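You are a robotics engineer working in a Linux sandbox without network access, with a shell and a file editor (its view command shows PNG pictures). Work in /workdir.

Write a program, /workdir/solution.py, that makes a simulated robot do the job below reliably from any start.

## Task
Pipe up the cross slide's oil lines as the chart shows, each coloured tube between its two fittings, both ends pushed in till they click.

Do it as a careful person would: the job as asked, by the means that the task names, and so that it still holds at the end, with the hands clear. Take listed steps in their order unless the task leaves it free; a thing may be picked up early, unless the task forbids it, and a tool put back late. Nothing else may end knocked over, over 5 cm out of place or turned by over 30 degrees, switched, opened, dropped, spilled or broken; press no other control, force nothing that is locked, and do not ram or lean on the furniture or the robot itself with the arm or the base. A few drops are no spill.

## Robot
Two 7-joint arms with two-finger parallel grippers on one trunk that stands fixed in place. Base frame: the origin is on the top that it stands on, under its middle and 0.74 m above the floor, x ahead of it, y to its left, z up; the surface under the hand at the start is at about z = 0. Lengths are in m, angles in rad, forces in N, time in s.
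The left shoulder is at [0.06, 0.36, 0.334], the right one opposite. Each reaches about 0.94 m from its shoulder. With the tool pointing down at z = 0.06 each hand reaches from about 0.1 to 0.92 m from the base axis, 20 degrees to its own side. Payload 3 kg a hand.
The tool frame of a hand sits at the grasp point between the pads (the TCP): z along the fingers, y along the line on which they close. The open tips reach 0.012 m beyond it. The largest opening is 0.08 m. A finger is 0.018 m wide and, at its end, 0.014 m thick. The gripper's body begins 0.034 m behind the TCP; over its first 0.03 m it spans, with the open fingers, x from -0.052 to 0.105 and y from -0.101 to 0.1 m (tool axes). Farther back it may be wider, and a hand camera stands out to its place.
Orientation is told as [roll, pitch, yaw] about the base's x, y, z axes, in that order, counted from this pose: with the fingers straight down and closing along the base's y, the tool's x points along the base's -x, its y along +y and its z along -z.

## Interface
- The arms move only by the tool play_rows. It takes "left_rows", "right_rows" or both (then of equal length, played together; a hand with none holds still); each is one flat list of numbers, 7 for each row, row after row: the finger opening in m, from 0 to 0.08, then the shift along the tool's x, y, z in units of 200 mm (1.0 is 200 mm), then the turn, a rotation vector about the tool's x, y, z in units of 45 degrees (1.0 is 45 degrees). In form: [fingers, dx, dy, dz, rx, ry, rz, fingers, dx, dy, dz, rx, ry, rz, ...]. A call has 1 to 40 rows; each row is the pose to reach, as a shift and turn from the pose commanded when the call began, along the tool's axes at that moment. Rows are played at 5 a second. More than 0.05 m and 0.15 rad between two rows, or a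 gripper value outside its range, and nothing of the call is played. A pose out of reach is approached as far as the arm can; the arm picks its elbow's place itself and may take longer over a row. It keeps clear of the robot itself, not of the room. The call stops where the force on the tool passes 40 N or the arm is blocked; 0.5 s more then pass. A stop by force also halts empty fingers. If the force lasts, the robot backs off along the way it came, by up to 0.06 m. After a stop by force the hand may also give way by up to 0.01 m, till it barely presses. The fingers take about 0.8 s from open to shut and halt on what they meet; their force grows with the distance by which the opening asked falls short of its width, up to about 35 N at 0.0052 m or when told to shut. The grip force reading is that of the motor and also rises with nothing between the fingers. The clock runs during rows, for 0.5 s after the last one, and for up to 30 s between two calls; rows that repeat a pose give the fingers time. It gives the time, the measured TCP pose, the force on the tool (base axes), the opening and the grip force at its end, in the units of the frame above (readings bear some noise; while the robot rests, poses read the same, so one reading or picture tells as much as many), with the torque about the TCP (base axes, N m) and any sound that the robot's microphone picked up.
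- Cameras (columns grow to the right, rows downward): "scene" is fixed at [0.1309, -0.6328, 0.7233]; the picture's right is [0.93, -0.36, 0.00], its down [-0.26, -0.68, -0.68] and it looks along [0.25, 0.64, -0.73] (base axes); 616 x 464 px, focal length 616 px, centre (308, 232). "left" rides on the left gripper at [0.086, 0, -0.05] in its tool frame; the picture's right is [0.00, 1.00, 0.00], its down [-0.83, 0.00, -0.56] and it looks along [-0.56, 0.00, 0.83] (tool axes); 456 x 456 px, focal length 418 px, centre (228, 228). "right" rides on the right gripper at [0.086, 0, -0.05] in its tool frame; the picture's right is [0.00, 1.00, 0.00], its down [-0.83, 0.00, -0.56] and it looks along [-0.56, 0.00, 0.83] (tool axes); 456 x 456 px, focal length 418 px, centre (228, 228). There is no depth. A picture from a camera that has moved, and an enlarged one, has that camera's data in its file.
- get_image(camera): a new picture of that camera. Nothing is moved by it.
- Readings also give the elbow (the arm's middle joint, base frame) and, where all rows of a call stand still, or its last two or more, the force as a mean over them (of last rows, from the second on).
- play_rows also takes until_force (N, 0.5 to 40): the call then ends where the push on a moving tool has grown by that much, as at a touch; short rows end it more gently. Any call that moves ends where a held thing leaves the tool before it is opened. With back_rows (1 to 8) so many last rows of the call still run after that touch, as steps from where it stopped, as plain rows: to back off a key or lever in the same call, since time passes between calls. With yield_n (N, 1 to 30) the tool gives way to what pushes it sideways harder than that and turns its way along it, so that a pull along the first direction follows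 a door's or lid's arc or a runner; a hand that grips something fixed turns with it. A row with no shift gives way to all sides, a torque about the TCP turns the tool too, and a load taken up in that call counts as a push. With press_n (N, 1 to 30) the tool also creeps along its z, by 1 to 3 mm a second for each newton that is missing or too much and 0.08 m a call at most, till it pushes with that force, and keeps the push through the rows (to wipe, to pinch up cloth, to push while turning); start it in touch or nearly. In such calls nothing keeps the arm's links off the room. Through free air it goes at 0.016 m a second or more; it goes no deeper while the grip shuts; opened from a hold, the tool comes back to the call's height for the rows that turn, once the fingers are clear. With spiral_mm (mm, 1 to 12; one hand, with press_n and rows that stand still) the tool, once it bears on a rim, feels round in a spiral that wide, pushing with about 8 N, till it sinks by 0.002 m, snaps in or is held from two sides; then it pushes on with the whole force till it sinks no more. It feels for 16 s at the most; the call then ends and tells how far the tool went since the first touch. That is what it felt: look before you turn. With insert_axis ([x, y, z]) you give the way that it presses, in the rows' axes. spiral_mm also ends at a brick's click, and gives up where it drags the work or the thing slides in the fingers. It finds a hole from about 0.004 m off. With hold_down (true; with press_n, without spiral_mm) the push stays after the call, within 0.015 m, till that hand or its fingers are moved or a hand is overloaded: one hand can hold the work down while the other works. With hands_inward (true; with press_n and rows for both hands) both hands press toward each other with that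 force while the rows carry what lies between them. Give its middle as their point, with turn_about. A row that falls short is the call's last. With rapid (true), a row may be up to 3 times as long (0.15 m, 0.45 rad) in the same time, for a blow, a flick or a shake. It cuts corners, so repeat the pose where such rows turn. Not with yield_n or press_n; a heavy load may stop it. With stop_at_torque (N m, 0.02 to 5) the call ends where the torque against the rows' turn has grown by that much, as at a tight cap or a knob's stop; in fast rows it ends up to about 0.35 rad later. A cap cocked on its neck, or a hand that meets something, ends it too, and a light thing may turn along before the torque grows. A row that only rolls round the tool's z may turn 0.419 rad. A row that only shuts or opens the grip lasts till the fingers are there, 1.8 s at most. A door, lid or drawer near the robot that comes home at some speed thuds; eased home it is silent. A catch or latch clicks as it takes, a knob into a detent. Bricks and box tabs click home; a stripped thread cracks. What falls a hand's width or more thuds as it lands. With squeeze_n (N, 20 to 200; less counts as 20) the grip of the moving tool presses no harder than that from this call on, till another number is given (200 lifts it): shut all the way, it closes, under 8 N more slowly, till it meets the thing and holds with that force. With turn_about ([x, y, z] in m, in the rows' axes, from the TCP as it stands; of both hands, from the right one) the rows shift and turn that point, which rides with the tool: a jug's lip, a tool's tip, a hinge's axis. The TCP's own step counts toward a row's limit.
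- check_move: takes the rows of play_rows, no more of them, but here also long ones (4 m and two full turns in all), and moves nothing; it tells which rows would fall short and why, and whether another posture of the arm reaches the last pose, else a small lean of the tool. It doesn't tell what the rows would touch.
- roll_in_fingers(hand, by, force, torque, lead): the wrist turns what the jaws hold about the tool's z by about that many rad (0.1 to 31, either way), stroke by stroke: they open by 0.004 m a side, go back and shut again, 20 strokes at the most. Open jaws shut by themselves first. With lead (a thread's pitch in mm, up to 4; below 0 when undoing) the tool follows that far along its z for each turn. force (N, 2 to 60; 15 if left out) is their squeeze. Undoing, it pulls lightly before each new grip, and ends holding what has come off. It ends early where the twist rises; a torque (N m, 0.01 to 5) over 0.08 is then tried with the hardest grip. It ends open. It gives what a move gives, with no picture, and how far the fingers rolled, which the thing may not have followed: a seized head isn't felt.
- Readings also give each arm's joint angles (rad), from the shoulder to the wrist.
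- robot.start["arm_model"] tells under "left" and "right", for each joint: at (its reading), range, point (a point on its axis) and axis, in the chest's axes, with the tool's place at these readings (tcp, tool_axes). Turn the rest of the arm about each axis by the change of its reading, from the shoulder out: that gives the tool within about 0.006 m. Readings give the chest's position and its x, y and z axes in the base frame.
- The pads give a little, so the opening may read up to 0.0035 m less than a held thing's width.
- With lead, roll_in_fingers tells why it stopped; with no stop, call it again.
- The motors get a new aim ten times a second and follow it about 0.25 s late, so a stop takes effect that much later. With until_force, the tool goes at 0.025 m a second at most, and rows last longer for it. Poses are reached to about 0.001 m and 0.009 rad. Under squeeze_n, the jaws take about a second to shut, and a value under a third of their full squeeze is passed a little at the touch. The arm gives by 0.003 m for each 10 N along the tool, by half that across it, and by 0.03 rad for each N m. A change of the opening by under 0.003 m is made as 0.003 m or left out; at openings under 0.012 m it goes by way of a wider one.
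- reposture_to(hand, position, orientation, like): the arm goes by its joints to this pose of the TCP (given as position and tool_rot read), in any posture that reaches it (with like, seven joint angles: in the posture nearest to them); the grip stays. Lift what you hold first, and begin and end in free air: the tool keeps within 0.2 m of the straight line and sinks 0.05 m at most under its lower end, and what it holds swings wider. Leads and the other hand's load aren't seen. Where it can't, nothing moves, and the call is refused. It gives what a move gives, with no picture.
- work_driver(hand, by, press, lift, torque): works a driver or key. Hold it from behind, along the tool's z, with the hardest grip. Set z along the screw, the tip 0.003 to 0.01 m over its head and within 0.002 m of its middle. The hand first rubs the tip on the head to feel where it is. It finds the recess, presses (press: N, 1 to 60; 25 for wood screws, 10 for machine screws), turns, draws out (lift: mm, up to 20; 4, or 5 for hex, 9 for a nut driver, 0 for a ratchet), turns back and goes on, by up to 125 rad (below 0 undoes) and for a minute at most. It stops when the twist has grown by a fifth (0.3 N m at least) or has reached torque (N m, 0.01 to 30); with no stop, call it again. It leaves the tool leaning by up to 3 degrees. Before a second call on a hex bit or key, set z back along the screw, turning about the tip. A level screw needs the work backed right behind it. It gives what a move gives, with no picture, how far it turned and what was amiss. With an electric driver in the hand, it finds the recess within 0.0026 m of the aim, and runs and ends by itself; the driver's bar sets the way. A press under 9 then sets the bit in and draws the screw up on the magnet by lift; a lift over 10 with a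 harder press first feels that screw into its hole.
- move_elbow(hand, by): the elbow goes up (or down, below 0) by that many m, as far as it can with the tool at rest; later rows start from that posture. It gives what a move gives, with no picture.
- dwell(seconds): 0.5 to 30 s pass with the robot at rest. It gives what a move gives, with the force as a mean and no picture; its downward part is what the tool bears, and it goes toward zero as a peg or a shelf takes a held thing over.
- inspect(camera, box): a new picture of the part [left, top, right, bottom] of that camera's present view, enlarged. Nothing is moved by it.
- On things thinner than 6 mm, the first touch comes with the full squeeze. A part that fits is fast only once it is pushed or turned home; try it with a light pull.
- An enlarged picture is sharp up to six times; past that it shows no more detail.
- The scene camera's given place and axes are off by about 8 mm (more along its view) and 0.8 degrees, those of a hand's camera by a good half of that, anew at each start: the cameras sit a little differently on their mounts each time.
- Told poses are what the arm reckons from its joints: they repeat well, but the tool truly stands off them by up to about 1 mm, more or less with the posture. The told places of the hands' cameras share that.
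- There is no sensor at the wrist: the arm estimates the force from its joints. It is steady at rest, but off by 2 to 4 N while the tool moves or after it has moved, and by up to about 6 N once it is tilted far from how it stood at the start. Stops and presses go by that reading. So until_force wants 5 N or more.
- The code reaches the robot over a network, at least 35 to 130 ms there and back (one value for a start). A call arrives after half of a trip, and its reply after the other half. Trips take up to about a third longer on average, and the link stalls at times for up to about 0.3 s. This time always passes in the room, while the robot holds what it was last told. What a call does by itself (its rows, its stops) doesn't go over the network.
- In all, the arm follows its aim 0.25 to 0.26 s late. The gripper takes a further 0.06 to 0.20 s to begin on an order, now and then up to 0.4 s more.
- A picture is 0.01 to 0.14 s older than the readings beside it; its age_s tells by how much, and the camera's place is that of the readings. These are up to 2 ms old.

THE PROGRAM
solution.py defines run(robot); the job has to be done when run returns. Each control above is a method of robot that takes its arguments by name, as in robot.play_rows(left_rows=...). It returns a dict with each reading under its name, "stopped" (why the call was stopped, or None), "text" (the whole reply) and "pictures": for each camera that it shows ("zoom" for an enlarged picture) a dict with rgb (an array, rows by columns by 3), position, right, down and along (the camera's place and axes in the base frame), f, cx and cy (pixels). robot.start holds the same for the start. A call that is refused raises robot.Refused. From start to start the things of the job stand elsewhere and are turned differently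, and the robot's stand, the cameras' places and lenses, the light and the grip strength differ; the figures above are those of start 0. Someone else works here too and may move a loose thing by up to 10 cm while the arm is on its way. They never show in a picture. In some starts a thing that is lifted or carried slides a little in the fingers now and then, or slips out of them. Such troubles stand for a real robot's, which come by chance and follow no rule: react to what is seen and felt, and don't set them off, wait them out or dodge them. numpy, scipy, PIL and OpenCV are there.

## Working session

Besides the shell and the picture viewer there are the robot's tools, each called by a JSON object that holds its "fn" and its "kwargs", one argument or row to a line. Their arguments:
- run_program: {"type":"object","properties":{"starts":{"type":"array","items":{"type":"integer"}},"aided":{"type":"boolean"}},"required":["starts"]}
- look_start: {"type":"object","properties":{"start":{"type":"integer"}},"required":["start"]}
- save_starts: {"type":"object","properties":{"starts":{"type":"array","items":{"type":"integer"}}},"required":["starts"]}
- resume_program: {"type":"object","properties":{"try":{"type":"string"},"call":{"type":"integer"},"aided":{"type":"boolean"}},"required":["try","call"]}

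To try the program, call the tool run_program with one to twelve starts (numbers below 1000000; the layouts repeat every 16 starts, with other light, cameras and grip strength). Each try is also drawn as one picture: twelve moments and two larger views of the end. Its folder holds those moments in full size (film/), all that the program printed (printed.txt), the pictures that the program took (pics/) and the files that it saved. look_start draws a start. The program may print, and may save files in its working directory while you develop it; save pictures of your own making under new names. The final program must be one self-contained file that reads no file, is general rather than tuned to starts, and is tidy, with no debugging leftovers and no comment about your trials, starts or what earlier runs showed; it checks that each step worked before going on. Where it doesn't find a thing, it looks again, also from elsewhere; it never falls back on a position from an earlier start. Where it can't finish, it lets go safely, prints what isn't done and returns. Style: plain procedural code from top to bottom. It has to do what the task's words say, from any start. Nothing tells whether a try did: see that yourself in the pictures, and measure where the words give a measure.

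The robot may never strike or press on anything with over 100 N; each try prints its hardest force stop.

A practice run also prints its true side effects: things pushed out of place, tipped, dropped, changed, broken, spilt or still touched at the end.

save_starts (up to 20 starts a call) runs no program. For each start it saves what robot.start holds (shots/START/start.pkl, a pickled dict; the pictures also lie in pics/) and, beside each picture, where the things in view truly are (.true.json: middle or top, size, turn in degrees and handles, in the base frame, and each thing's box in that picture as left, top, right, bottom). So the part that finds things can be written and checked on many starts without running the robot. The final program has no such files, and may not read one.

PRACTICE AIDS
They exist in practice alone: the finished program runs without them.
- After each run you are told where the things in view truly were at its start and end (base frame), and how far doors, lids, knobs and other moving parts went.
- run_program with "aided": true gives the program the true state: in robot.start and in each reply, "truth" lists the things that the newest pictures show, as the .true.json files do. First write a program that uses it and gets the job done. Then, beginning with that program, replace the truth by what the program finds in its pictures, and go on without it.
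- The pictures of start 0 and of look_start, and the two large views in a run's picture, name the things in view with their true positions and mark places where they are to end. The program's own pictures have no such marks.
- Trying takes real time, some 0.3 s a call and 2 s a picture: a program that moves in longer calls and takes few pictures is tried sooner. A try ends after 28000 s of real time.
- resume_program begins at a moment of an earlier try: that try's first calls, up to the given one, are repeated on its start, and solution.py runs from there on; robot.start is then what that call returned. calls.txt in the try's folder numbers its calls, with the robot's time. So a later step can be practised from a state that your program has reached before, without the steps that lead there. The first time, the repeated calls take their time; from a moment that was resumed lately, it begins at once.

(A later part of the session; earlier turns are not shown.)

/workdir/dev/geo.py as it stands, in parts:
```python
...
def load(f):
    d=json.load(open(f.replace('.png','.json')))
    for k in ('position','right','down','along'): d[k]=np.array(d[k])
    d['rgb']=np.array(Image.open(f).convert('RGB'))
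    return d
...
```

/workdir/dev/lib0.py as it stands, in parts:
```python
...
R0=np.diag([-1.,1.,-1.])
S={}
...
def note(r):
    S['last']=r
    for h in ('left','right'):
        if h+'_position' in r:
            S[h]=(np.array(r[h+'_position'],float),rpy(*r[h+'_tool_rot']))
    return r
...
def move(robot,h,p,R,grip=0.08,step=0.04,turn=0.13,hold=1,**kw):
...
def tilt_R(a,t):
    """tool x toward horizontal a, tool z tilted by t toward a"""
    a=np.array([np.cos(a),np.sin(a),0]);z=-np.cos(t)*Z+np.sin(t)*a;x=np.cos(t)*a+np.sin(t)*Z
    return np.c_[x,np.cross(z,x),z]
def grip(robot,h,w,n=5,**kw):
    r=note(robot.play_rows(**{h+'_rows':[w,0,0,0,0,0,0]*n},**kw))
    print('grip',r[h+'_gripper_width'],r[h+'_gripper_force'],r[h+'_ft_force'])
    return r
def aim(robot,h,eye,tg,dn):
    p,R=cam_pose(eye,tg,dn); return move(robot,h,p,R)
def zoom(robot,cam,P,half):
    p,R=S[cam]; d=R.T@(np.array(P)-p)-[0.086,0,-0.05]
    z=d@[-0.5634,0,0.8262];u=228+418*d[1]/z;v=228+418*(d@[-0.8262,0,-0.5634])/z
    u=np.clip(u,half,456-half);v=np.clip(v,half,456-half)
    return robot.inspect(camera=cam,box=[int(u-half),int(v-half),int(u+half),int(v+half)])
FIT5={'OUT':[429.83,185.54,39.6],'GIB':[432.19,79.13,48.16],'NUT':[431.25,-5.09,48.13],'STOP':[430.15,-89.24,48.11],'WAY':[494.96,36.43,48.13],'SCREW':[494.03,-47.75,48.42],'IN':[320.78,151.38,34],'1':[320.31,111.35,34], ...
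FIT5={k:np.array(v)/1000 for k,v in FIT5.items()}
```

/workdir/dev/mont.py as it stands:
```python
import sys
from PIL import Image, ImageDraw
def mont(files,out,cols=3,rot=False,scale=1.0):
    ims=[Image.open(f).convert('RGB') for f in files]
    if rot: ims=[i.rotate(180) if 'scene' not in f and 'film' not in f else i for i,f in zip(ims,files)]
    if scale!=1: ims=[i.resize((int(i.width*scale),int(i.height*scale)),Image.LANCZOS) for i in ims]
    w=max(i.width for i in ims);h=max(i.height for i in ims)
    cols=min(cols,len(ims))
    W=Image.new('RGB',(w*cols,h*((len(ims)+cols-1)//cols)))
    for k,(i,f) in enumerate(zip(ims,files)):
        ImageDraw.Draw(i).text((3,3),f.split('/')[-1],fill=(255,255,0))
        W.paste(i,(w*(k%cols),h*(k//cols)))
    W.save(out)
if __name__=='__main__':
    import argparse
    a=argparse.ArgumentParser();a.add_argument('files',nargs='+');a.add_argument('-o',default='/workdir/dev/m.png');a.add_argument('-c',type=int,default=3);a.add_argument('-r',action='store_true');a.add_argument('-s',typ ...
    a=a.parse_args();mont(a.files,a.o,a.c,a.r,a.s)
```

{"fn": "run_program", "kwargs": {
  "starts": [5],
  "aided": true
}}

```text
start 5: the program ran to its end; ended at 32 s after 33 calls; force stops 0; side effects: none; picture: runs/006_start5/film.png
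truly, at the start (base frame, m): red oil tube middle [0.307, -0.16, 0.003]; red tube end middle [0.198, -0.157, 0.006], turned -78.0 degrees; red tube end middle [0.208, -0.206, 0.006], turned -78.0 degrees; yellow oil tube middle [0.327, 0.222, 0.003]; yellow tube end middle [0.226, 0.238, 0.006], turned -98.0 degrees; yellow tube end middle [0.219, 0.188, 0.006], turned -98.0 degrees; green oil tube middle [0.297, -0.234, 0.003]; green tube end middle [0.19, -0.265, 0.006], turned -55.0 degrees; green tube end middle [0.219, -0.306, 0.006], turned -55.0 degrees; white oil tube middle [0.495, 0.454, 0.003]; white tube end middle [0.386, 0.457, 0.006], turned -105.0 degrees; orange oil tube middle [0.372, 0.359, 0.003]; orange tube end middle [0.295, 0.437, 0.006], turned -122.0 degrees; orange tube end middle [0.269, 0.394, 0.006], turned -122.0 degrees; black oil tube middle [0.426, -0.141, 0.003]; black tube end middle [0.314, -0.119, 0.006], turned -68.0 degrees
truly, at the end (base frame, m): yellow oil tube middle [0.327, 0.222, 0.003]; yellow tube end middle [0.226, 0.238, 0.006], turned -98.0 degrees; yellow tube end middle [0.219, 0.188, 0.006], turned -98.0 degrees; white oil tube middle [0.495, 0.454, 0.003]; white tube end middle [0.399, 0.505, 0.006], turned -105.0 degrees; white tube end middle [0.386, 0.457, 0.006], turned -105.0 degrees; orange oil tube middle [0.372, 0.359, 0.003]; orange tube end middle [0.295, 0.437, 0.006], turned -122.0 degrees; orange tube end middle [0.269, 0.394, 0.006], turned -122.0 degrees; black oil tube middle [0.426, -0.141, 0.003]; oil line chart middle [0.636, 0.028, 0.133], turned -89.0 degrees
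-0.0002  0.0001] rot err 0.007 F [0.2, -1.1, 2.5] w 0.0 q [-0.298, -1.306, 2.239, 2.758, 2.03, 0.346, 0.108]
["left joints allow a turn about the tool's z of: [4.014, 0.0]", 'chest position: [-0.0001, -0.0002, 0.334]', 'chest axes: [[1.0, 0.0, 0.0], [0.0, 1.0, 0.0], [0.0, 0.0, 1.0]]'] None []
left at [0.2949 0.1118 0.054 ] err [ 0.0001  0.0005 -0.0004] rot err 0.002 F [0.0, -0.9, 2.8] w 0.0 q [-0.3, -1.307, 2.241, 2.756, 2.039, 0.356, 0.101]
["left joints allow a turn about the tool's z of: [4.014, 0.0]", 'chest position: [-0.0001, -0.0002, 0.334]', 'chest axes: [[1.0, 0.0, 0.0], [0.0, 1.0, 0.0], [0.0, 0.0, 1.0]]'] None []
left at [0.295  0.1119 0.0528] err [0.0002 0.0006 0.0004] rot err 0.002 F [0.6, -1.6, 1.6] w 0.0 q [-0.302, -1.311, 2.243, 2.752, 2.042, 0.356, 0.101]
["left joints allow a turn about the tool's z of: [4.014, 0.0]", 'chest position: [-0.0001, -0.0002, 0.334]', 'chest axes: [[1.0, 0.0, 0.0], [0.0, 1.0, 0.0], [0.0, 0.0, 1.0]]'] None []
left at [0.2949 0.1104 0.0507] err [ 0.0001 -0.0009  0.0003] rot err 0.002 F [0.1, 0.2, 1.7] w 0.0 q [-0.305, -1.314, 2.248, 2.747, 2.044, 0.356, 0.103]
["left joints allow a turn about the tool's z of: [4.014, 0.0]", 'chest position: [-0.0001, -0.0002, 0.334]', 'chest axes: [[1.0, 0.0, 0.0], [0.0, 1.0, 0.0], [0.0, 0.0, 1.0]]'] None []
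left at [0.2939 0.1117 0.048 ] err [-0.0009  0.0004 -0.0004] rot err 0.007 F [0.8, -0.8, 2.3] w 0.0 q [-0.302, -1.323, 2.264, 2.742, 2.056, 0.347, 0.108]
["left joints allow a turn about the tool's z of: [4.014, 0.0]", 'chest position: [-0.0001, -0.0002, 0.334]', 'chest axes: [[1.0, 0.0, 0.0], [0.0, 1.0, 0.0], [0.0, 0.0, 1.0]]'] None []
left at [0.2949 0.1115 0.0459] err [ 0.0001  0.0002 -0.0005] rot err 0.002 F [1.1, -1.1, 2.3] w 0.0 q [-0.307, -1.326, 2.262, 2.74, 2.063, 0.36, 0.099]
["left joints allow a turn about the tool's z of: [4.014, 0.0]", 'chest position: [-0.0001, -0.0002, 0.334]', 'chest axes: [[1.0, 0.0, 0.0], [0.0, 1.0, 0.0], [0.0, 0.0, 1.0]]'] None []
left at [0.2949 0.1116 0.0452] err [0.0001 0.0003 0.0008] rot err 0.002 F [0.9, -1.1, 2.5] w 0.0 q [-0.309, -1.33, 2.264, 2.737, 2.065, 0.36, 0.098]
["left joints allow a turn about the tool's z of: [4.014, 0.0]", 'chest position: [-0.0001, -0.0002, 0.334]', 'chest axes: [[1.0, 0.0, 0.0], [0.0, 1.0, 0.0], [0.0, 0.0, 1.0]]'] None []
grip 0.03 0.1 [1.3, -1.3, 1.7]
left at [0.228  0.1114 0.1191] err [ 0.      0.0005 -0.0001] rot err 0.004 F [1.1, -0.5, 2.2] w 0.03 q [0.075, -0.965, 2.004, 3.026, 1.319, 0.243, 0.747]
```

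```bash
cd /workdir; R=$(ls -d runs/* | tail -1); echo $R; cat $R/printed.txt; python3 dev/mont.py -r -c 4 -s 0.8 $(ls $R/pics/*.png | grep -v 000_ | grep -v scene)
```

```text
runs/006_start5
right at [ 0.25   -0.0513  0.1981] err [ 0.     -0.0008 -0.0001] rot err 0.004 F [2.3, 0.0, 1.1] w 0.08 q [1.176, -0.403, -0.075, 2.981, 1.075, 0.222, -1.492]
left at [0.2244 0.1878 0.1645] err [-0.0005  0.0006  0.    ] rot err 0.004 F [-0.3, 1.0, 0.4] w 0.0303 q [0.316, -0.113, 0.255, 2.723, 0.344, 1.342, 0.195]
left at [0.2256 0.1865 0.0347] err [ 0.0007 -0.0007  0.0002] rot err 0.007 F [0.3, 0.8, 0.5] w 0.0303 q [0.325, 0.335, 0.246, 2.681, 0.316, 0.93, 0.154]
STOPPED stopped in row 3 (left hand): the force on the tool changed by as much as was asked; the commanded pose now lies on the row's line, as far along as the tool got
left at [0.2251 0.1865 0.0317] err [ 0.0002 -0.0007  0.0172] rot err 0.008 F [0.7, 0.7, 0.6] w 0.0303 q [0.326, 0.344, 0.246, 2.681, 0.316, 0.92, 0.152]
grip 0.0 23.7 [0.5, 0.7, 0.7]
tip [-0.00129416  0.          0.03670119] ax [ 6.74127758e-01 -2.03378052e-04  7.38614733e-01]
left at [0.2259 0.1872 0.1144] err [ 0.001   0.     -0.0001] rot err 0.003 F [0.2, 0.9, -1.2] w 0.0 q [0.311, 0.054, 0.265, 2.721, 0.335, 1.178, 0.182]
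left at [0.265  0.111  0.1406] err [ 0.0002 -0.0003  0.0002] rot err 0.005 F [0.1, -1.2, 1.6] w 0.0 q [-0.051, -0.944, 1.911, 3.0, 1.368, 0.195, 0.524]
left at [0.2954 0.1112 0.0644] err [ 0.0006 -0.0001 -0.001 ] rot err 0.002 F [-0.2, 0.2, 2.4] w 0.0 q [-0.314, -1.255, 2.211, 2.768, 2.011, 0.319, 0.079]
left at [0.2941 0.111  0.0591] err [-0.0007 -0.0003  0.0007] rot err 0.002 F [0.1, -1.1, 2.2] w 0.0 q [-0.295, -1.292, 2.227, 2.765, 2.018, 0.351, 0.108]
["left joints allow a turn about the tool's z of: [4.014, 0.0]", 'chest position: [-0.0001, -0.0002, 0.334]', 'chest axes: [[1.0, 0.0, 0.0], [0.0, 1.0, 0.0], [0.0, 0.0, 1.0]]'] None []
left at [0.295  0.1111 0.0565] err [ 0.0002 -0.0002  0.0001] rot err 0.007 F [0.2, -1.1, 2.5] w 0.0 q [-0.298, -1.306, 2.239, 2.758, 2.03, 0.346, 0.108]
["left joints allow a turn about the tool's z of: [4.014, 0.0]", 'chest position: [-0.0001, -0.0002, 0.334]', 'chest axes: [[1.0, 0.0, 0.0], [0.0, 1.0, 0.0], [0.0, 0.0, 1.0]]'] None []
left at [0.2949 0.1118 0.054 ] err [ 0.0001  0.0005 -0.0004] rot err 0.002 F [0.0, -0.9, 2.8] w 0.0 q [-0.3, -1.307, 2.241, 2.756, 2.039, 0.356, 0.101]
["left joints allow a turn about the tool's z of: [4.014, 0.0]", 'chest position: [-0.0001, -0.0002, 0.334]', 'chest axes: [[1.0, 0.0, 0.0], [0.0, 1.0, 0.0], [0.0, 0.0, 1.0]]'] None []
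left at [0.295  0.1119 0.0528] err [0.0002 0.0006 0.0004] rot err 0.002 F [0.6, -1.6, 1.6] w 0.0 q [-0.302, -1.311, 2.243, 2.752, 2.042, 0.356, 0.101]
["left joints allow a turn about the tool's z of: [4.014, 0.0]", 'chest position: [-0.0001, -0.0002, 0.334]', 'chest axes: [[1.0, 0.0, 0.0], [0.0, 1.0, 0.0], [0.0, 0.0, 1.0]]'] None []
left at [0.2949 0.1104 0.0507] err [ 0.0001 -0.0009  0.0003] rot err 0.002 F [0.1, 0.2, 1.7] w 0.0 q [-0.305, -1.314, 2.248, 2.747, 2.044, 0.356, 0.103]
["left joints allow a turn about the tool's z of: [4.014, 0.0]", 'chest position: [-0.0001, -0.0002, 0.334]', 'chest axes: [[1.0, 0.0, 0.0], [0.0, 1.0, 0.0], [0.0, 0.0, 1.0]]'] None []
left at [0.2939 0.1117 0.048 ] err [-0.0009  0.0004 -0.0004] rot err 0.007 F [0.8, -0.8, 2.3] w 0.0 q [-0.302, -1.323, 2.264, 2.742, 2.056, 0.347, 0.108]
["left joints allow a turn about the tool's z of: [4.014, 0.0]", 'chest position: [-0.0001, -0.0002, 0.334]', 'chest axes: [[1.0, 0.0, 0.0], [0.0, 1.0, 0.0], [0.0, 0.0, 1.0]]'] None []
left at [0.2949 0.1115 0.0459] err [ 0.0001  0.0002 -0.0005] rot err 0.002 F [1.1, -1.1, 2.3] w 0.0 q [-0.307, -1.326, 2.262, 2.74, 2.063, 0.36, 0.099]
["left joints allow a turn about the tool's z of: [4.014, 0.0]", 'chest position: [-0.0001, -0.0002, 0.334]', 'chest axes: [[1.0, 0.0, 0.0], [0.0, 1.0, 0.0], [0.0, 0.0, 1.0]]'] None []
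left at [0.2949 0.1116 0.0452] err [0.0001 0.0003 0.0008] rot err 0.002 F [0.9, -1.1, 2.5] w 0.0 q [-0.309, -1.33, 2.264, 2.737, 2.065, 0.36, 0.098]
["left joints allow a turn about the tool's z of: [4.014, 0.0]", 'chest position: [-0.0001, -0.0002, 0.334]', 'chest axes: [[1.0, 0.0, 0.0], [0.0, 1.0, 0.0], [0.0, 0.0, 1.0]]'] None []
grip 0.03 0.1 [1.3, -1.3, 1.7]
left at [0.228  0.1114 0.1191] err [ 0.      0.0005 -0.0001] rot err 0.004 F [1.1, -0.5, 2.2] w 0.03 q [0.075, -0.965, 2.004, 3.026, 1.319, 0.243, 0.747]
```

View /workdir/dev/m.png

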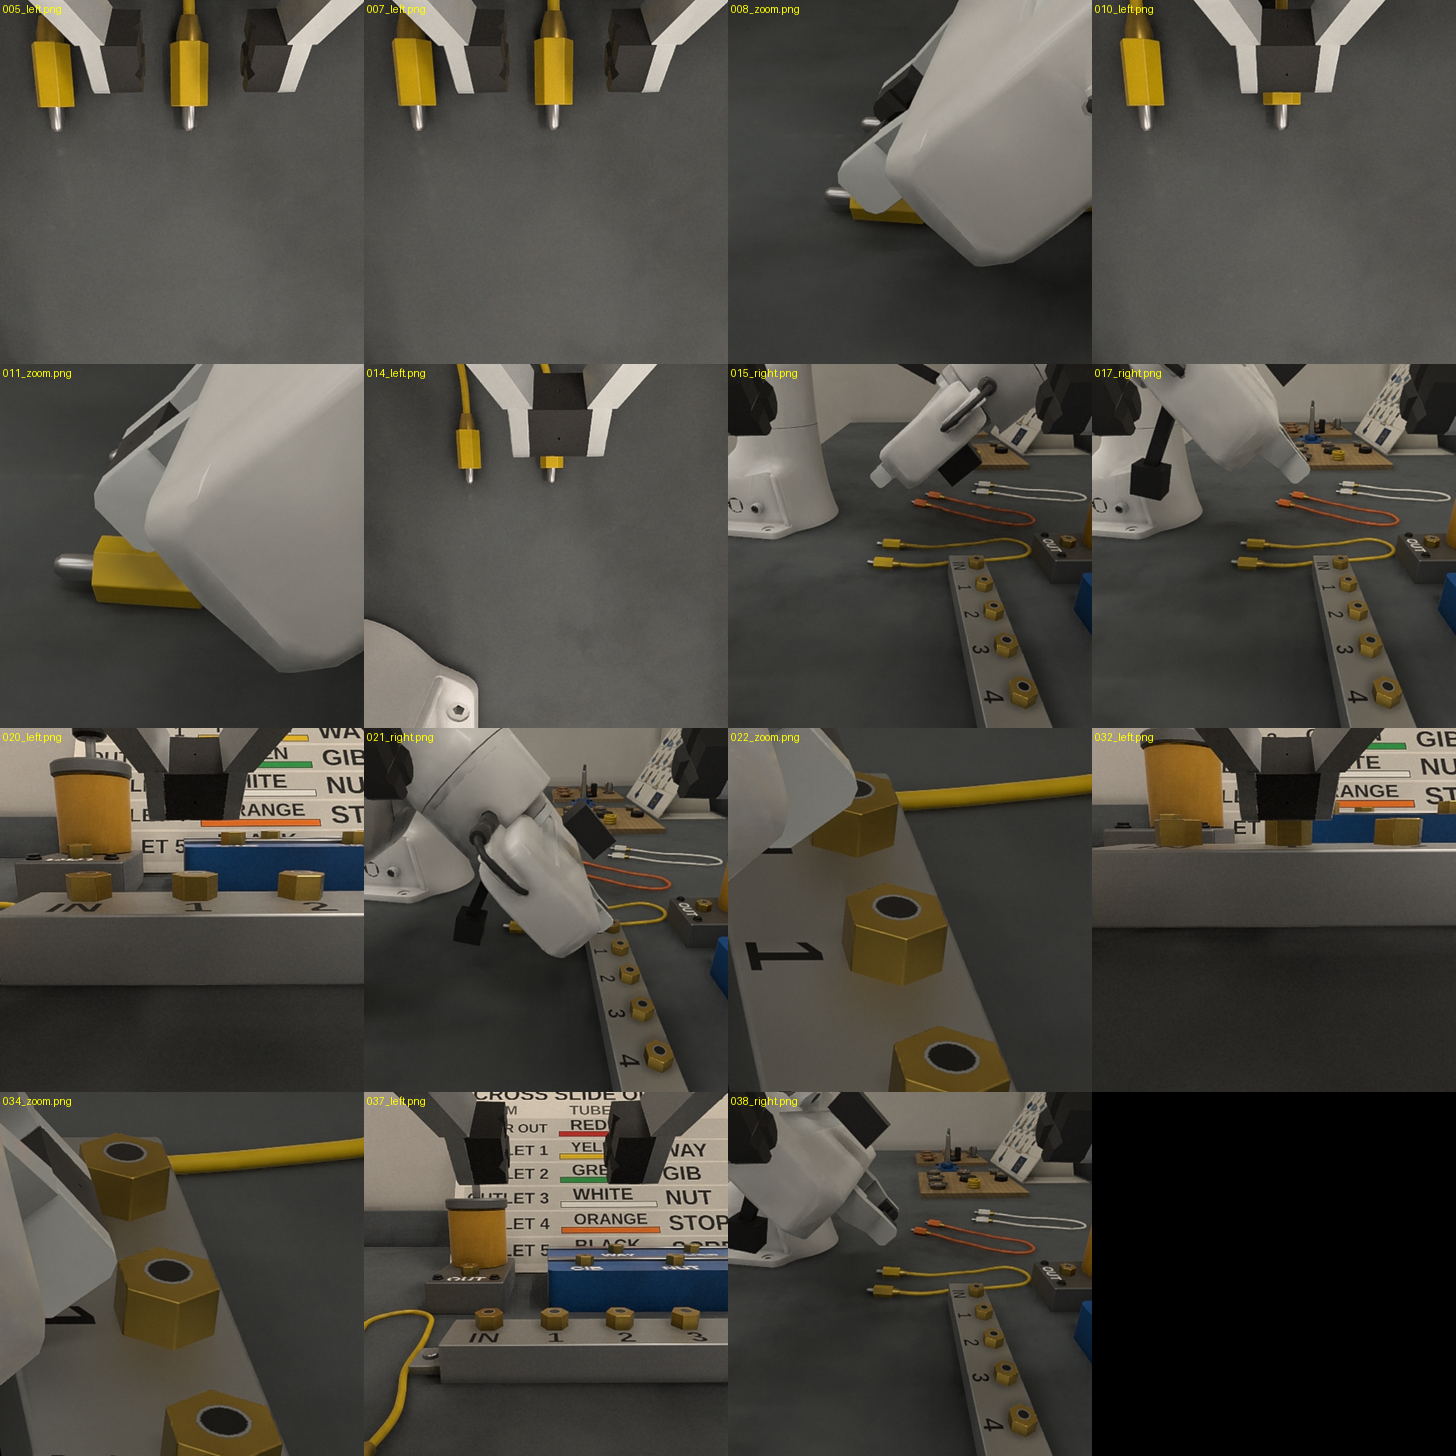

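```bash
cd /workdir; sed -i "s/^    print(h,'at'.*/    print(h,'at',np.round(S[h][0],4),'err',np.round((S[h][0]-p)*1000,1),round(np.linalg.norm(Rot.from_matrix(S[h][1].T@R).as_rotvec()),3),'F',r[h+'_ft_force'],'w',r[h+'_gripper_width'],'q',np.round(r[h+'_joint angles'],2),[l for l in r['text'].split('\\\\n') if not l.startswith(('left','right','chest','t:'))])/" dev/lib0.py; grep -n "print(h" dev/lib0.py
cat dev/lib0.py > solution.py; cat >> solution.py <<'EOF'
def run(robot):
    note(robot.start)
    h='right';o='left'
    aim(robot,o,[0.20,0.10,0.12],[0.21,-0.2,0.02],[0,0,1])
    a=np.radians(-78+270);t=np.radians(48)
    av=np.array([np.cos(a),np.sin(a),0])
    c=np.array([0.208,-0.206,0.006])-0.001*av
    R=tilt_R(a,t); p=c-0.005*av; p[2]=0.0145
    move(robot,h,p+[0,0,0.15],R,grip=0.03)
    move(robot,h,p+[0,0,0.02],R,grip=0.03)
    r=move(robot,h,p,R,grip=0.03,step=0.004,until_force=8)
    robot.get_image(camera=h)
    zoom(robot,o,p,40)
    grip(robot,h,0)
    robot.get_image(camera=h)
    pt,Rt=S[h]
    tip=Rt.T@(c+0.021*av-pt); tip[1]=0; ax=Rt.T@av
    print('tip',tip,'ax',ax)
    move(robot,h,p+[0,0,0.10],R,grip=0)
    robot.get_image(camera=h)
    robot.get_image(camera=o)
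    R2=tilt_R(np.radians(225),t-np.pi/2)
    F=FIT5['5']
    aim(robot,o,[0.21,0.14,0.12],[0.31,-0.05,0.06],[0,0,1])
    move(robot,h,F+[-0.0,0,0.08]-R2@tip,R2,grip=0)
    robot.get_image(camera=o)
    move(robot,h,F+[0,0,0.005]-R2@tip,R2,grip=0,step=0.02)
    robot.get_image(camera=h)
    robot.get_image(camera=o)
    zoom(robot,o,F,50)
    for i in range(8):
        r=move(robot,h,F+[0,0,-0.002*(i+1)]-R2@tip,R2,grip=0,step=0.002,hold=2)
        if r[h+'_ft_force'][2]>25: break
    robot.get_image(camera=h)
    zoom(robot,o,F,50)
    grip(robot,h,0.03)
    move(robot,h,S[h][0]-R2[:,2]*0.1,R2,grip=0.03)
    robot.get_image(camera=h)
    robot.get_image(camera=o)
    move(robot,h,[0.3,-0.35,0.3],R0,grip=0.03)
    robot.get_image(camera=o)
    robot.inspect(camera='scene',box=[250,100,500,300])
EOF
```

```text
32:    print(h,'at',np.round(S[h][0],4),'err',np.round((S[h][0]-p)*1000,1),round(np.linalg.norm(Rot.from_matrix(S[h][1].T@R).as_rotvec()),3),'F',r[h+'_ft_force'],'w',r[h+'_gripper_width'],'q',np.round(r[h+'_joint angles'],2),[l for l in r['text'].split('\n') if not l.startswith(('left','right','chest','t:'))])
```

{"fn": "run_program", "kwargs": {
  "starts": [5],
  "aided": true
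}}

```text
start 5: the program ran to its end; ended at 37 s after 34 calls; force stops 0; side effects: none; picture: runs/007_start5/film.png
truly, at the start (base frame, m): red oil tube middle [0.307, -0.16, 0.003]; red tube end middle [0.198, -0.157, 0.006], turned -78.0 degrees; red tube end middle [0.208, -0.206, 0.006], turned -78.0 degrees; yellow oil tube middle [0.327, 0.222, 0.003]; yellow tube end middle [0.226, 0.238, 0.006], turned -98.0 degrees; yellow tube end middle [0.219, 0.188, 0.006], turned -98.0 degrees; green oil tube middle [0.297, -0.234, 0.003]; green tube end middle [0.19, -0.265, 0.006], turned -55.0 degrees; green tube end middle [0.219, -0.306, 0.006], turned -55.0 degrees; white oil tube middle [0.495, 0.454, 0.003]; white tube end middle [0.386, 0.457, 0.006], turned -105.0 degrees; orange oil tube middle [0.372, 0.359, 0.003]; orange tube end middle [0.295, 0.437, 0.006], turned -122.0 degrees; orange tube end middle [0.269, 0.394, 0.006], turned -122.0 degrees; black oil tube middle [0.426, -0.141, 0.003]; black tube end middle [0.314, -0.119, 0.006], turned -68.0 degrees
truly, at the end (base frame, m): red oil tube middle [0.333, -0.096, 0.031]; red tube end middle [0.195, -0.143, 0.006], turned 109.0 degrees; red tube end middle [0.319, -0.05, 0.044], turned -46.0 degrees; yellow oil tube middle [0.327, 0.222, 0.003]; green oil tube middle [0.297, -0.234, 0.003]; green tube end middle [0.19, -0.265, 0.006], turned -55.0 degrees; green tube end middle [0.219, -0.306, 0.006], turned -55.0 degrees; white oil tube middle [0.495, 0.454, 0.003]; white tube end middle [0.399, 0.505, 0.006], turned -105.0 degrees; white tube end middle [0.386, 0.457, 0.006], turned -105.0 degrees; orange oil tube middle [0.372, 0.359, 0.003]; orange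 tube end middle [0.295, 0.437, 0.006], turned -122.0 degrees; black oil tube middle [0.42, -0.133, 0.003]; black tube end middle [0.313, -0.105, 0.006], turned -79.0 degrees; black tube end middle [0.329, -0.122, 0.006], turned -75.0 degrees; oil line chart middle [0.636, 0.028, 0.133], turned -89.0 degrees
ft at [0.2025 0.0016 0.1324] err [-0.8  0.3  0.1] 0.005 F [1.5, 1.6, 0.8] w 0.08 q [ 0.84 -0.05  0.42  2.74  2.35  0.26 -2.58] []
right at [ 0.214  -0.205   0.1643] err [ 0.1 -0.2 -0.2] 0.006 F [0.9, -0.9, 1.0] w 0.0303 q [ 0.33 -0.16  0.25  2.77  0.3   1.35  0.15] []
right at [ 0.2141 -0.2049  0.0347] err [ 0.2 -0.1  0.2] 0.005 F [-0.2, -0.9, 0.3] w 0.0303 q [0.33 0.31 0.24 2.72 0.26 0.92 0.13] []
right at [ 0.2134 -0.2048  0.0148] err [-0.5 -0.   0.3] 0.004 F [-1.2, -0.7, 2.6] w 0.0302 q [0.34 0.39 0.23 2.7  0.26 0.86 0.13] []
grip 0.0126 32.9 [0.2, -0.8, 0.1]
tip [0.01056542 0.         0.02496762] ax [ 0.67043208 -0.0034395   0.74196293]
right at [ 0.214  -0.2039  0.1142] err [ 0.1  0.9 -0.3] 0.004 F [-0.8, -0.9, 1.0] w 0.0126 q [0.32 0.02 0.26 2.77 0.29 1.18 0.14] []
left at [0.2557 0.0535 0.1366] err [ 0.1  0.2 -0.5] 0.005 F [0.6, 0.6, -0.1] w 0.08 q [ 0.38 -0.14  0.7   2.79  2.85  0.26 -2.81] []
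right at [ 0.3127 -0.0557  0.1387] err [ 0.6 -0.4 -0.9] 0.007 F [0.3, -1.1, 0.3] w 0.0126 q [-0.39 -0.76  1.68  2.79  2.52  0.46 -1.69] []
right at [ 0.3121 -0.0551  0.0645] err [-0.   0.2 -0.1] 0.003 F [1.2, -0.4, 0.3] w 0.0126 q [-0.49 -1.13  2.01  2.75  2.72  0.7  -1.5 ] []
right at [ 0.3127 -0.056   0.0589] err [ 0.6 -0.7  1.3] 0.003 F [3.6, -2.1, 2.8] w 0.0126 q [-0.5  -1.14  2.03  2.74  2.74  0.7  -1.5 ] []
right at [ 0.3126 -0.0561  0.0566] err [ 0.5 -0.8  1. ] 0.006 F [4.5, -2.1, 5.9] w 0.0126 q [-0.51 -1.15  2.04  2.74  2.75  0.7  -1.5 ] []
right at [ 0.3126 -0.0559  0.0548] err [ 0.5 -0.6  1.2] 0.003 F [5.0, -3.8, 9.3] w 0.0126 q [-0.48 -1.2   2.05  2.75  2.74  0.72 -1.44] []
right at [ 0.3128 -0.0559  0.0536] err [ 0.7 -0.6  2. ] 0.006 F [4.6, -5.3, 15.8] w 0.0126 q [-0.48 -1.2   2.05  2.74  2.74  0.73 -1.44] []
right at [ 0.3126 -0.056   0.0496] err [ 0.5 -0.7 -0. ] 0.004 F [7.4, -4.6, 14.7] w 0.0126 q [-0.49 -1.21  2.06  2.74  2.76  0.72 -1.44] ['heard: snap']
right at [ 0.3125 -0.0562  0.0495] err [ 0.4 -0.9  1.9] 0.007 F [6.5, -5.4, 22.4] w 0.0126 q [-0.49 -1.22  2.07  2.74  2.77  0.73 -1.44] []
right at [ 0.3124 -0.0563  0.0482] err [ 0.3 -1.   2.6] 0.006 F [9.5, -6.6, 29.5] w 0.0126 q [-0.49 -1.22  2.07  2.74  2.77  0.73 -1.44] []
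grip 0.0296 0.0 [1.6, -0.4, 1.1]
right at [ 0.2637 -0.0983  0.1143] err [-1.4  5.4 -8.3] 0.022 F [1.5, -0.2, -0.3] w 0.0296 q [-0.12 -1.02  1.82  2.98  2.61  0.61 -1.38] []
right at [ 0.2652 -0.1084  0.1209] err [ -34.8  241.6 -179.1] 1.017 F [0.2, 0.1, 0.3] w 0.0296 q [-0.1  -0.98  1.76  3.01  2.55  0.6  -1.35] []
```

```bash
cd /workdir; R=$(ls -d runs/* | tail -1); echo $R; head -12 $R/printed.txt; python3 dev/mont.py -r -c 4 -s 0.8 $(ls $R/pics/*.png | grep -v 000_ | grep -v scene)
```

```text
runs/007_start5
left at [0.2025 0.0016 0.1324] err [-0.8  0.3  0.1] 0.005 F [1.5, 1.6, 0.8] w 0.08 q [ 0.84 -0.05  0.42  2.74  2.35  0.26 -2.58] []
right at [ 0.214  -0.205   0.1643] err [ 0.1 -0.2 -0.2] 0.006 F [0.9, -0.9, 1.0] w 0.0303 q [ 0.33 -0.16  0.25  2.77  0.3   1.35  0.15] []
right at [ 0.2141 -0.2049  0.0347] err [ 0.2 -0.1  0.2] 0.005 F [-0.2, -0.9, 0.3] w 0.0303 q [0.33 0.31 0.24 2.72 0.26 0.92 0.13] []
right at [ 0.2134 -0.2048  0.0148] err [-0.5 -0.   0.3] 0.004 F [-1.2, -0.7, 2.6] w 0.0302 q [0.34 0.39 0.23 2.7  0.26 0.86 0.13] []
grip 0.0126 32.9 [0.2, -0.8, 0.1]
tip [0.01056542 0.         0.02496762] ax [ 0.67043208 -0.0034395   0.74196293]
right at [ 0.214  -0.2039  0.1142] err [ 0.1  0.9 -0.3] 0.004 F [-0.8, -0.9, 1.0] w 0.0126 q [0.32 0.02 0.26 2.77 0.29 1.18 0.14] []
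left at [0.2557 0.0535 0.1366] err [ 0.1  0.2 -0.5] 0.005 F [0.6, 0.6, -0.1] w 0.08 q [ 0.38 -0.14  0.7   2.79  2.85  0.26 -2.81] []
right at [ 0.3127 -0.0557  0.1387] err [ 0.6 -0.4 -0.9] 0.007 F [0.3, -1.1, 0.3] w 0.0126 q [-0.39 -0.76  1.68  2.79  2.52  0.46 -1.69] []
right at [ 0.3121 -0.0551  0.0645] err [-0.   0.2 -0.1] 0.003 F [1.2, -0.4, 0.3] w 0.0126 q [-0.49 -1.13  2.01  2.75  2.72  0.7  -1.5 ] []
right at [ 0.3127 -0.056   0.0589] err [ 0.6 -0.7  1.3] 0.003 F [3.6, -2.1, 2.8] w 0.0126 q [-0.5  -1.14  2.03  2.74  2.74  0.7  -1.5 ] []
right at [ 0.3126 -0.0561  0.0566] err [ 0.5 -0.8  1. ] 0.006 F [4.5, -2.1, 5.9] w 0.0126 q [-0.51 -1.15  2.04  2.74  2.75  0.7  -1.5 ] []
```

View /workdir/dev/m.png

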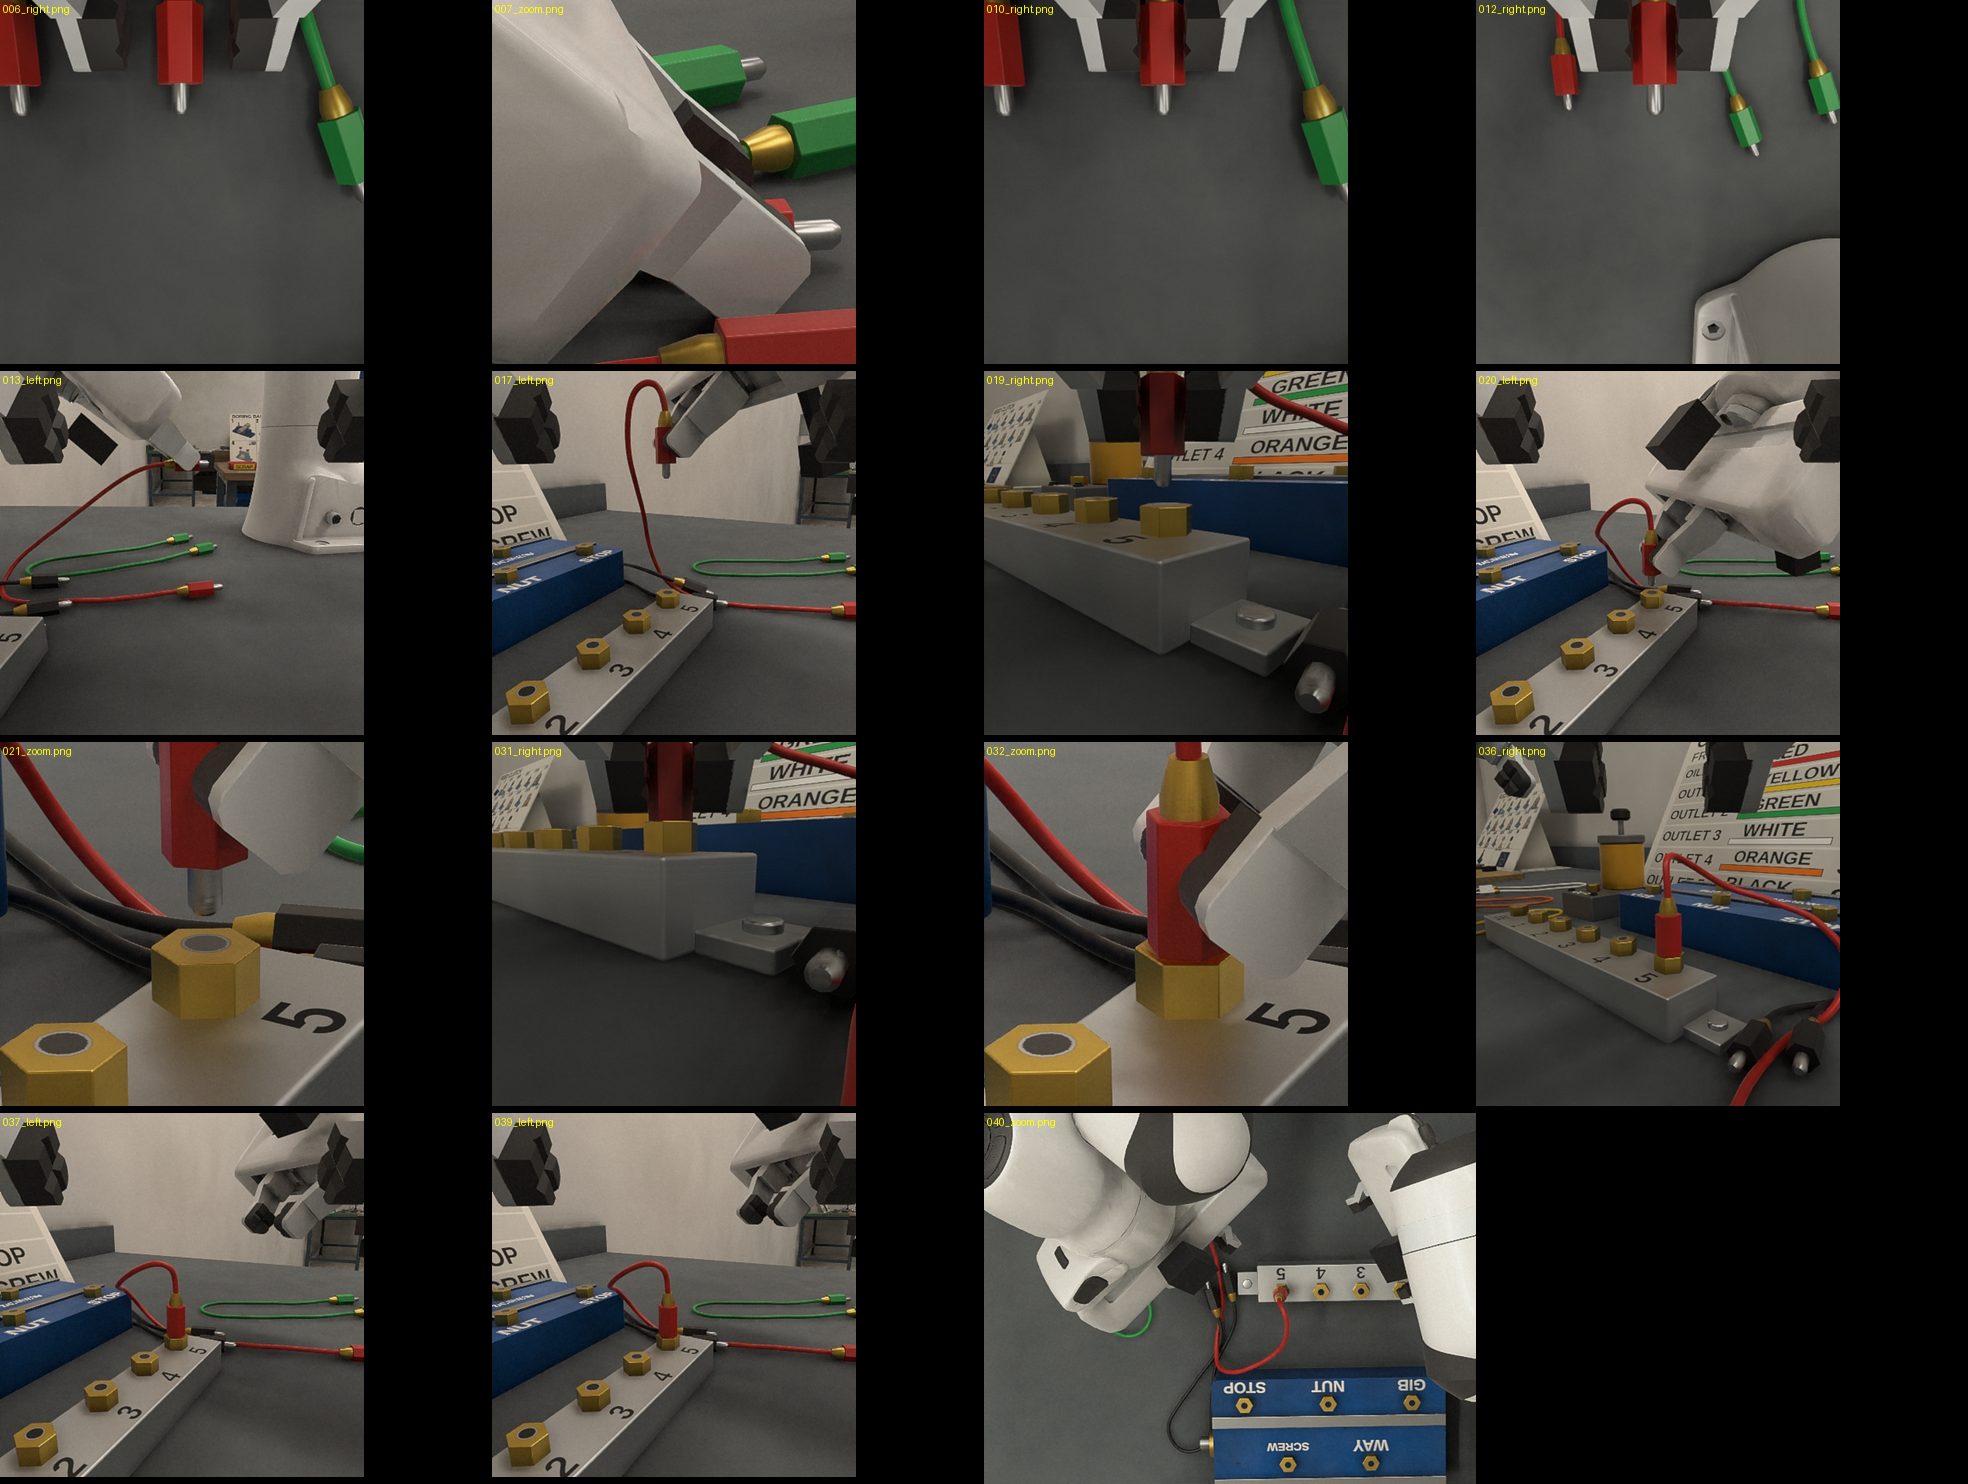

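```bash
cd /workdir; cat > dev/kin.py <<'EOF'
import numpy as np,pickle
from scipy.spatial.transform import Rotation as Rot
st=pickle.load(open('/workdir/shots/5/start.pkl','rb'))
AM=st['arm_model'];CH=np.array(st['chest position'])
Z=np.array([0,0,1.])
def rod(a,t):
    K=np.array([[0,-a[2],a[1]],[a[2],0,-a[0]],[-a[1],a[0],0]]);return np.eye(3)+np.sin(t)*K+(1-np.cos(t))*K@K
def fk(h,q):
    m=AM[h];R=np.eye(3);t=np.zeros(3);P=[];A=[]
    for i in range(7):
        a=np.array(m['axis'][i]);a=a/np.linalg.norm(a);p=np.array(m['point'][i])
        P.append(R@p+t+CH);A.append(R@a)
        Ri=rod(a,q[i]-m['at'][i]);t=R@(p-Ri@p)+t;R=R@Ri
    return R@m['tcp']+t+CH,R@np.array(m['tool_axes']).T,np.array(P),np.array(A)
LO,HI=np.array(AM['left']['range']).T
def ik(h,p,R,q0,ref=None,it=60):
    q=np.array(q0,float);ref=np.array([0,0,0,2.2,0,1,0]) if ref is None else ref
    for _ in range(it):
        pp,RR,P,A=fk(h,q)
        e=np.r_[p-pp,0.3*Rot.from_matrix(R@RR.T).as_rotvec()]
        J=np.r_[np.cross(A,pp-P).T,0.3*A.T]
        Ji=J.T@np.linalg.inv(J@J.T+1e-5*np.eye(6))
        g=(ref-q)*np.array([1,.3,1,.1,.5,.1,.05])*0.2+0.02*(1/(q-LO+.05)**2-1/(HI-q+.05)**2).clip(-10,10)
        dq=Ji@e+(np.eye(7)-Ji@J)@g
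        q=np.clip(q+dq*min(1,0.3/np.abs(dq).max()),LO,HI)
    return q,np.linalg.norm(e)
def tilt_R(a,t):
    a=np.array([np.cos(a),np.sin(a),0]);z=-np.cos(t)*Z+np.sin(t)*a;x=np.cos(t)*a+np.sin(t)*Z
    return np.c_[x,np.cross(z,x),z]
if __name__=='__main__':
    q=[0.33,0.31,0.24,2.72,0.26,0.92,0.13];print(fk('right',q)[:2])
    q0=np.array([.2,0,.2,2.3,0,1,0])
    for pos in ([0.30,0.04,0.2],[0.36,0.04,0.22]):
      for az in (90,110,130,150):
        for al in (15,30,45,60):
            a=np.radians(az)
            qp,ep=ik('left',np.array(pos),tilt_R(a,-np.radians(al)),q0)
            qq,eq=ik('right',np.array(pos),tilt_R(a,np.radians(90-al)),q0)
            mg=lambda q:np.minimum(q-LO,HI-q).min()
            print(pos,az,al,'P',np.round(qp,2),round(ep,3),round(mg(qp),2),'Q',np.round(qq,2),round(eq,3),round(mg(qq),2))
EOF
cd dev; python3 kin.py
```

```text
(array([ 0.21720588, -0.20235642,  0.03584905]), array([[-0.66095132, -0.20966191, -0.72054511],
       [-0.14576221,  0.97775927, -0.15079854],
       [ 0.73613636,  0.00535775, -0.67681205]]))
[0.3, 0.04, 0.2] 90 15 P [ 0.56 -0.29  0.4   2.81  0.62  0.46 -1.15] 0.0 0.23 Q [ 0.41 -0.02  0.4   2.75  2.25  1.03  0.34] 0.0 0.29
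[0.3, 0.04, 0.2] 90 30 P [ 0.55 -0.3   0.42  2.83  1.28  0.42 -1.74] 0.0 0.21 Q [ 0.47 -0.09  0.45  2.69  2.14  0.7   0.55] 0.0 0.35
[0.3, 0.04, 0.2] 90 45 P [ 0.47 -0.3   0.42  2.84  1.75  0.58 -2.23] 0.0 0.2 Q [ 0.52 -0.1   0.52  2.63  1.85  0.43  0.9 ] 0.0 0.41
[0.3, 0.04, 0.2] 90 60 P [ 0.4  -0.27  0.34  2.88  1.97  0.84 -2.55] 0.0 0.15 Q [ 0.56 -0.1   0.53  2.64  1.22  0.29  1.54] 0.0 0.39
[0.3, 0.04, 0.2] 110 15 P [ 0.59 -0.3   0.4   2.85  0.52  0.36 -0.69] 0.0 0.19 Q [0.33 0.08 0.36 2.63 1.76 1.17 0.44] 0.0 0.41
[0.3, 0.04, 0.2] 110 30 P [ 0.6  -0.28  0.51  2.84  1.45  0.18 -1.49] 0.0 0.2 Q [ 0.4  -0.02  0.4   2.62  1.66  0.91  0.63] 0.0 0.42
[0.3, 0.04, 0.2] 110 45 P [ 0.3  -0.02  0.28  3.01 -0.76 -0.58  0.16] 0.035 0.0 Q [ 0.47 -0.07  0.44  2.61  1.44  0.68  0.91] 0.0 0.43
[0.3, 0.04, 0.2] 110 60 P [ 2.37 -1.04 -1.67  3.04  0.21 -0.58 -1.26] 0.102 0.0 Q [ 0.51 -0.09  0.48  2.6   1.05  0.53  1.31] 0.0 0.44
[0.3, 0.04, 0.2] 130 15 P [ 0.59 -0.31  0.41  2.87  0.29  0.31 -0.14] 0.0 0.17 Q [0.28 0.22 0.36 2.45 1.34 1.31 0.52] 0.0 0.59
[0.3, 0.04, 0.2] 130 30 P [ 0.69 -0.26  0.14  3.   -0.4  -0.14  0.37] 0.0 0.04 Q [0.35 0.09 0.38 2.48 1.26 1.1  0.65] 0.0 0.56
[0.3, 0.04, 0.2] 130 45 P [ 0.47 -0.08  0.51  3.04  0.08 -0.58  0.04] 0.017 0.0 Q [0.41 0.01 0.41 2.5  1.11 0.89 0.85] 0.0 0.53
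[0.3, 0.04, 0.2] 130 60 P [ 0.58  0.16  0.44  3.04  0.16 -0.58 -0.05] 0.18 0.0 Q [ 0.46 -0.04  0.45  2.52  0.86  0.73  1.12] 0.0 0.52
[0.3, 0.04, 0.2] 150 15 P [ 0.55 -0.31  0.45  2.86  0.05  0.33  0.42] 0.0 0.18 Q [0.27 0.36 0.37 2.23 1.   1.47 0.57] 0.0 0.8
[0.3, 0.04, 0.2] 150 30 P [ 0.25 -0.36  0.69  2.97 -0.42 -0.03  0.86] 0.0 0.06 Q [0.33 0.23 0.38 2.3  0.93 1.28 0.65] 0.0 0.74
[0.3, 0.04, 0.2] 150 45 P [-0.23 -0.54  1.36  3.04 -0.05 -0.43  0.8 ] 0.018 0.0 Q [0.38 0.12 0.41 2.36 0.82 1.09 0.77] 0.0 0.68
[0.3, 0.04, 0.2] 150 60 P [-0.43 -1.02  1.68  3.04 -0.12 -0.58  1.29] 0.043 0.0 Q [0.44 0.03 0.45 2.42 0.66 0.9  0.94] 0.0 0.62
[0.36, 0.04, 0.22] 90 15 P [ 0.46 -0.22  0.35  2.67  0.51  0.54 -1.19] 0.0 0.36 Q [0.35 0.02 0.35 2.63 2.09 1.01 0.44] 0.0 0.41
[0.36, 0.04, 0.22] 90 30 P [ 0.46 -0.23  0.34  2.71  1.08  0.49 -1.7 ] 0.0 0.33 Q [ 0.41 -0.05  0.4   2.58  1.94  0.71  0.67] 0.0 0.46
[0.36, 0.04, 0.22] 90 45 P [ 0.4  -0.23  0.33  2.72  1.54  0.62 -2.15] 0.0 0.32 Q [ 0.46 -0.06  0.44  2.54  1.61  0.48  1.03] 0.0 0.49
[0.36, 0.04, 0.22] 90 60 P [ 0.33 -0.19  0.28  2.75  1.79  0.85 -2.46] 0.0 0.29 Q [ 0.48 -0.06  0.47  2.55  1.02  0.38  1.6 ] 0.0 0.47
[0.36, 0.04, 0.22] 110 15 P [ 0.48 -0.23  0.36  2.72  0.43  0.44 -0.76] 0.0 0.32 Q [0.27 0.13 0.32 2.49 1.63 1.19 0.54] 0.0 0.54
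[0.36, 0.04, 0.22] 110 30 P [ 0.53 -0.23  0.4   2.75  1.19  0.25 -1.4 ] 0.0 0.28 Q [0.34 0.04 0.35 2.49 1.5  0.95 0.73] 0.0 0.54
[0.36, 0.04, 0.22] 110 45 P [ 0.41 -0.24  0.47  2.72  1.96  0.35 -2.16] 0.0 0.32 Q [ 0.39 -0.01  0.39  2.49  1.27  0.74  0.99] 0.0 0.55
[0.36, 0.04, 0.22] 110 60 P [ 0.36 -0.26  0.41  2.79  2.3   0.62 -2.56] 0.0 0.25 Q [ 0.43 -0.03  0.42  2.48  0.89  0.61  1.35] 0.0 0.56
[0.36, 0.04, 0.22] 130 15 P [ 0.48 -0.24  0.38  2.74  0.26  0.38 -0.24] 0.0 0.3 Q [0.23 0.27 0.33 2.3  1.25 1.37 0.61] 0.0 0.74
[0.36, 0.04, 0.22] 130 30 P [ 0.67 -0.21  0.32  2.82  0.89 -0.   -0.75] 0.0 0.22 Q [0.29 0.16 0.34 2.33 1.14 1.17 0.73] 0.0 0.71
[0.36, 0.04, 0.22] 130 45 P [ 0.37 -0.09  0.35  2.97 -0.25 -0.54  0.13] 0.0 0.03 Q [0.35 0.08 0.37 2.36 0.98 0.98 0.9 ] 0.0 0.68
[0.36, 0.04, 0.22] 130 60 P [ 0.37  0.1   0.38  3.04 -0.1  -0.58 -0.04] 0.169 0.0 Q [0.4  0.03 0.4  2.38 0.73 0.82 1.14] 0.0 0.66
[0.36, 0.04, 0.22] 150 15 P [ 0.45 -0.24  0.4   2.74  0.03  0.38  0.3 ] 0.0 0.3 Q [0.24 0.43 0.34 2.06 0.94 1.56 0.64] 0.0 0.98
[0.36, 0.04, 0.22] 150 30 P [ 0.26 -0.27  0.52  2.86 -0.47  0.01  0.74] 0.0 0.18 Q [0.28 0.3  0.35 2.13 0.84 1.38 0.71] 0.0 0.91
[0.36, 0.04, 0.22] 150 45 P [-0.32 -0.33  1.31  2.96  0.17 -0.43  0.38] 0.0 0.07 Q [0.33 0.19 0.37 2.2  0.72 1.19 0.8 ] 0.0 0.84
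[0.36, 0.04, 0.22] 150 60 P [ 0.74  0.13  0.42  2.97  0.68 -0.58 -0.08] 0.176 0.0 Q [0.39 0.11 0.4  2.27 0.56 1.   0.95] 0.0 0.77
```

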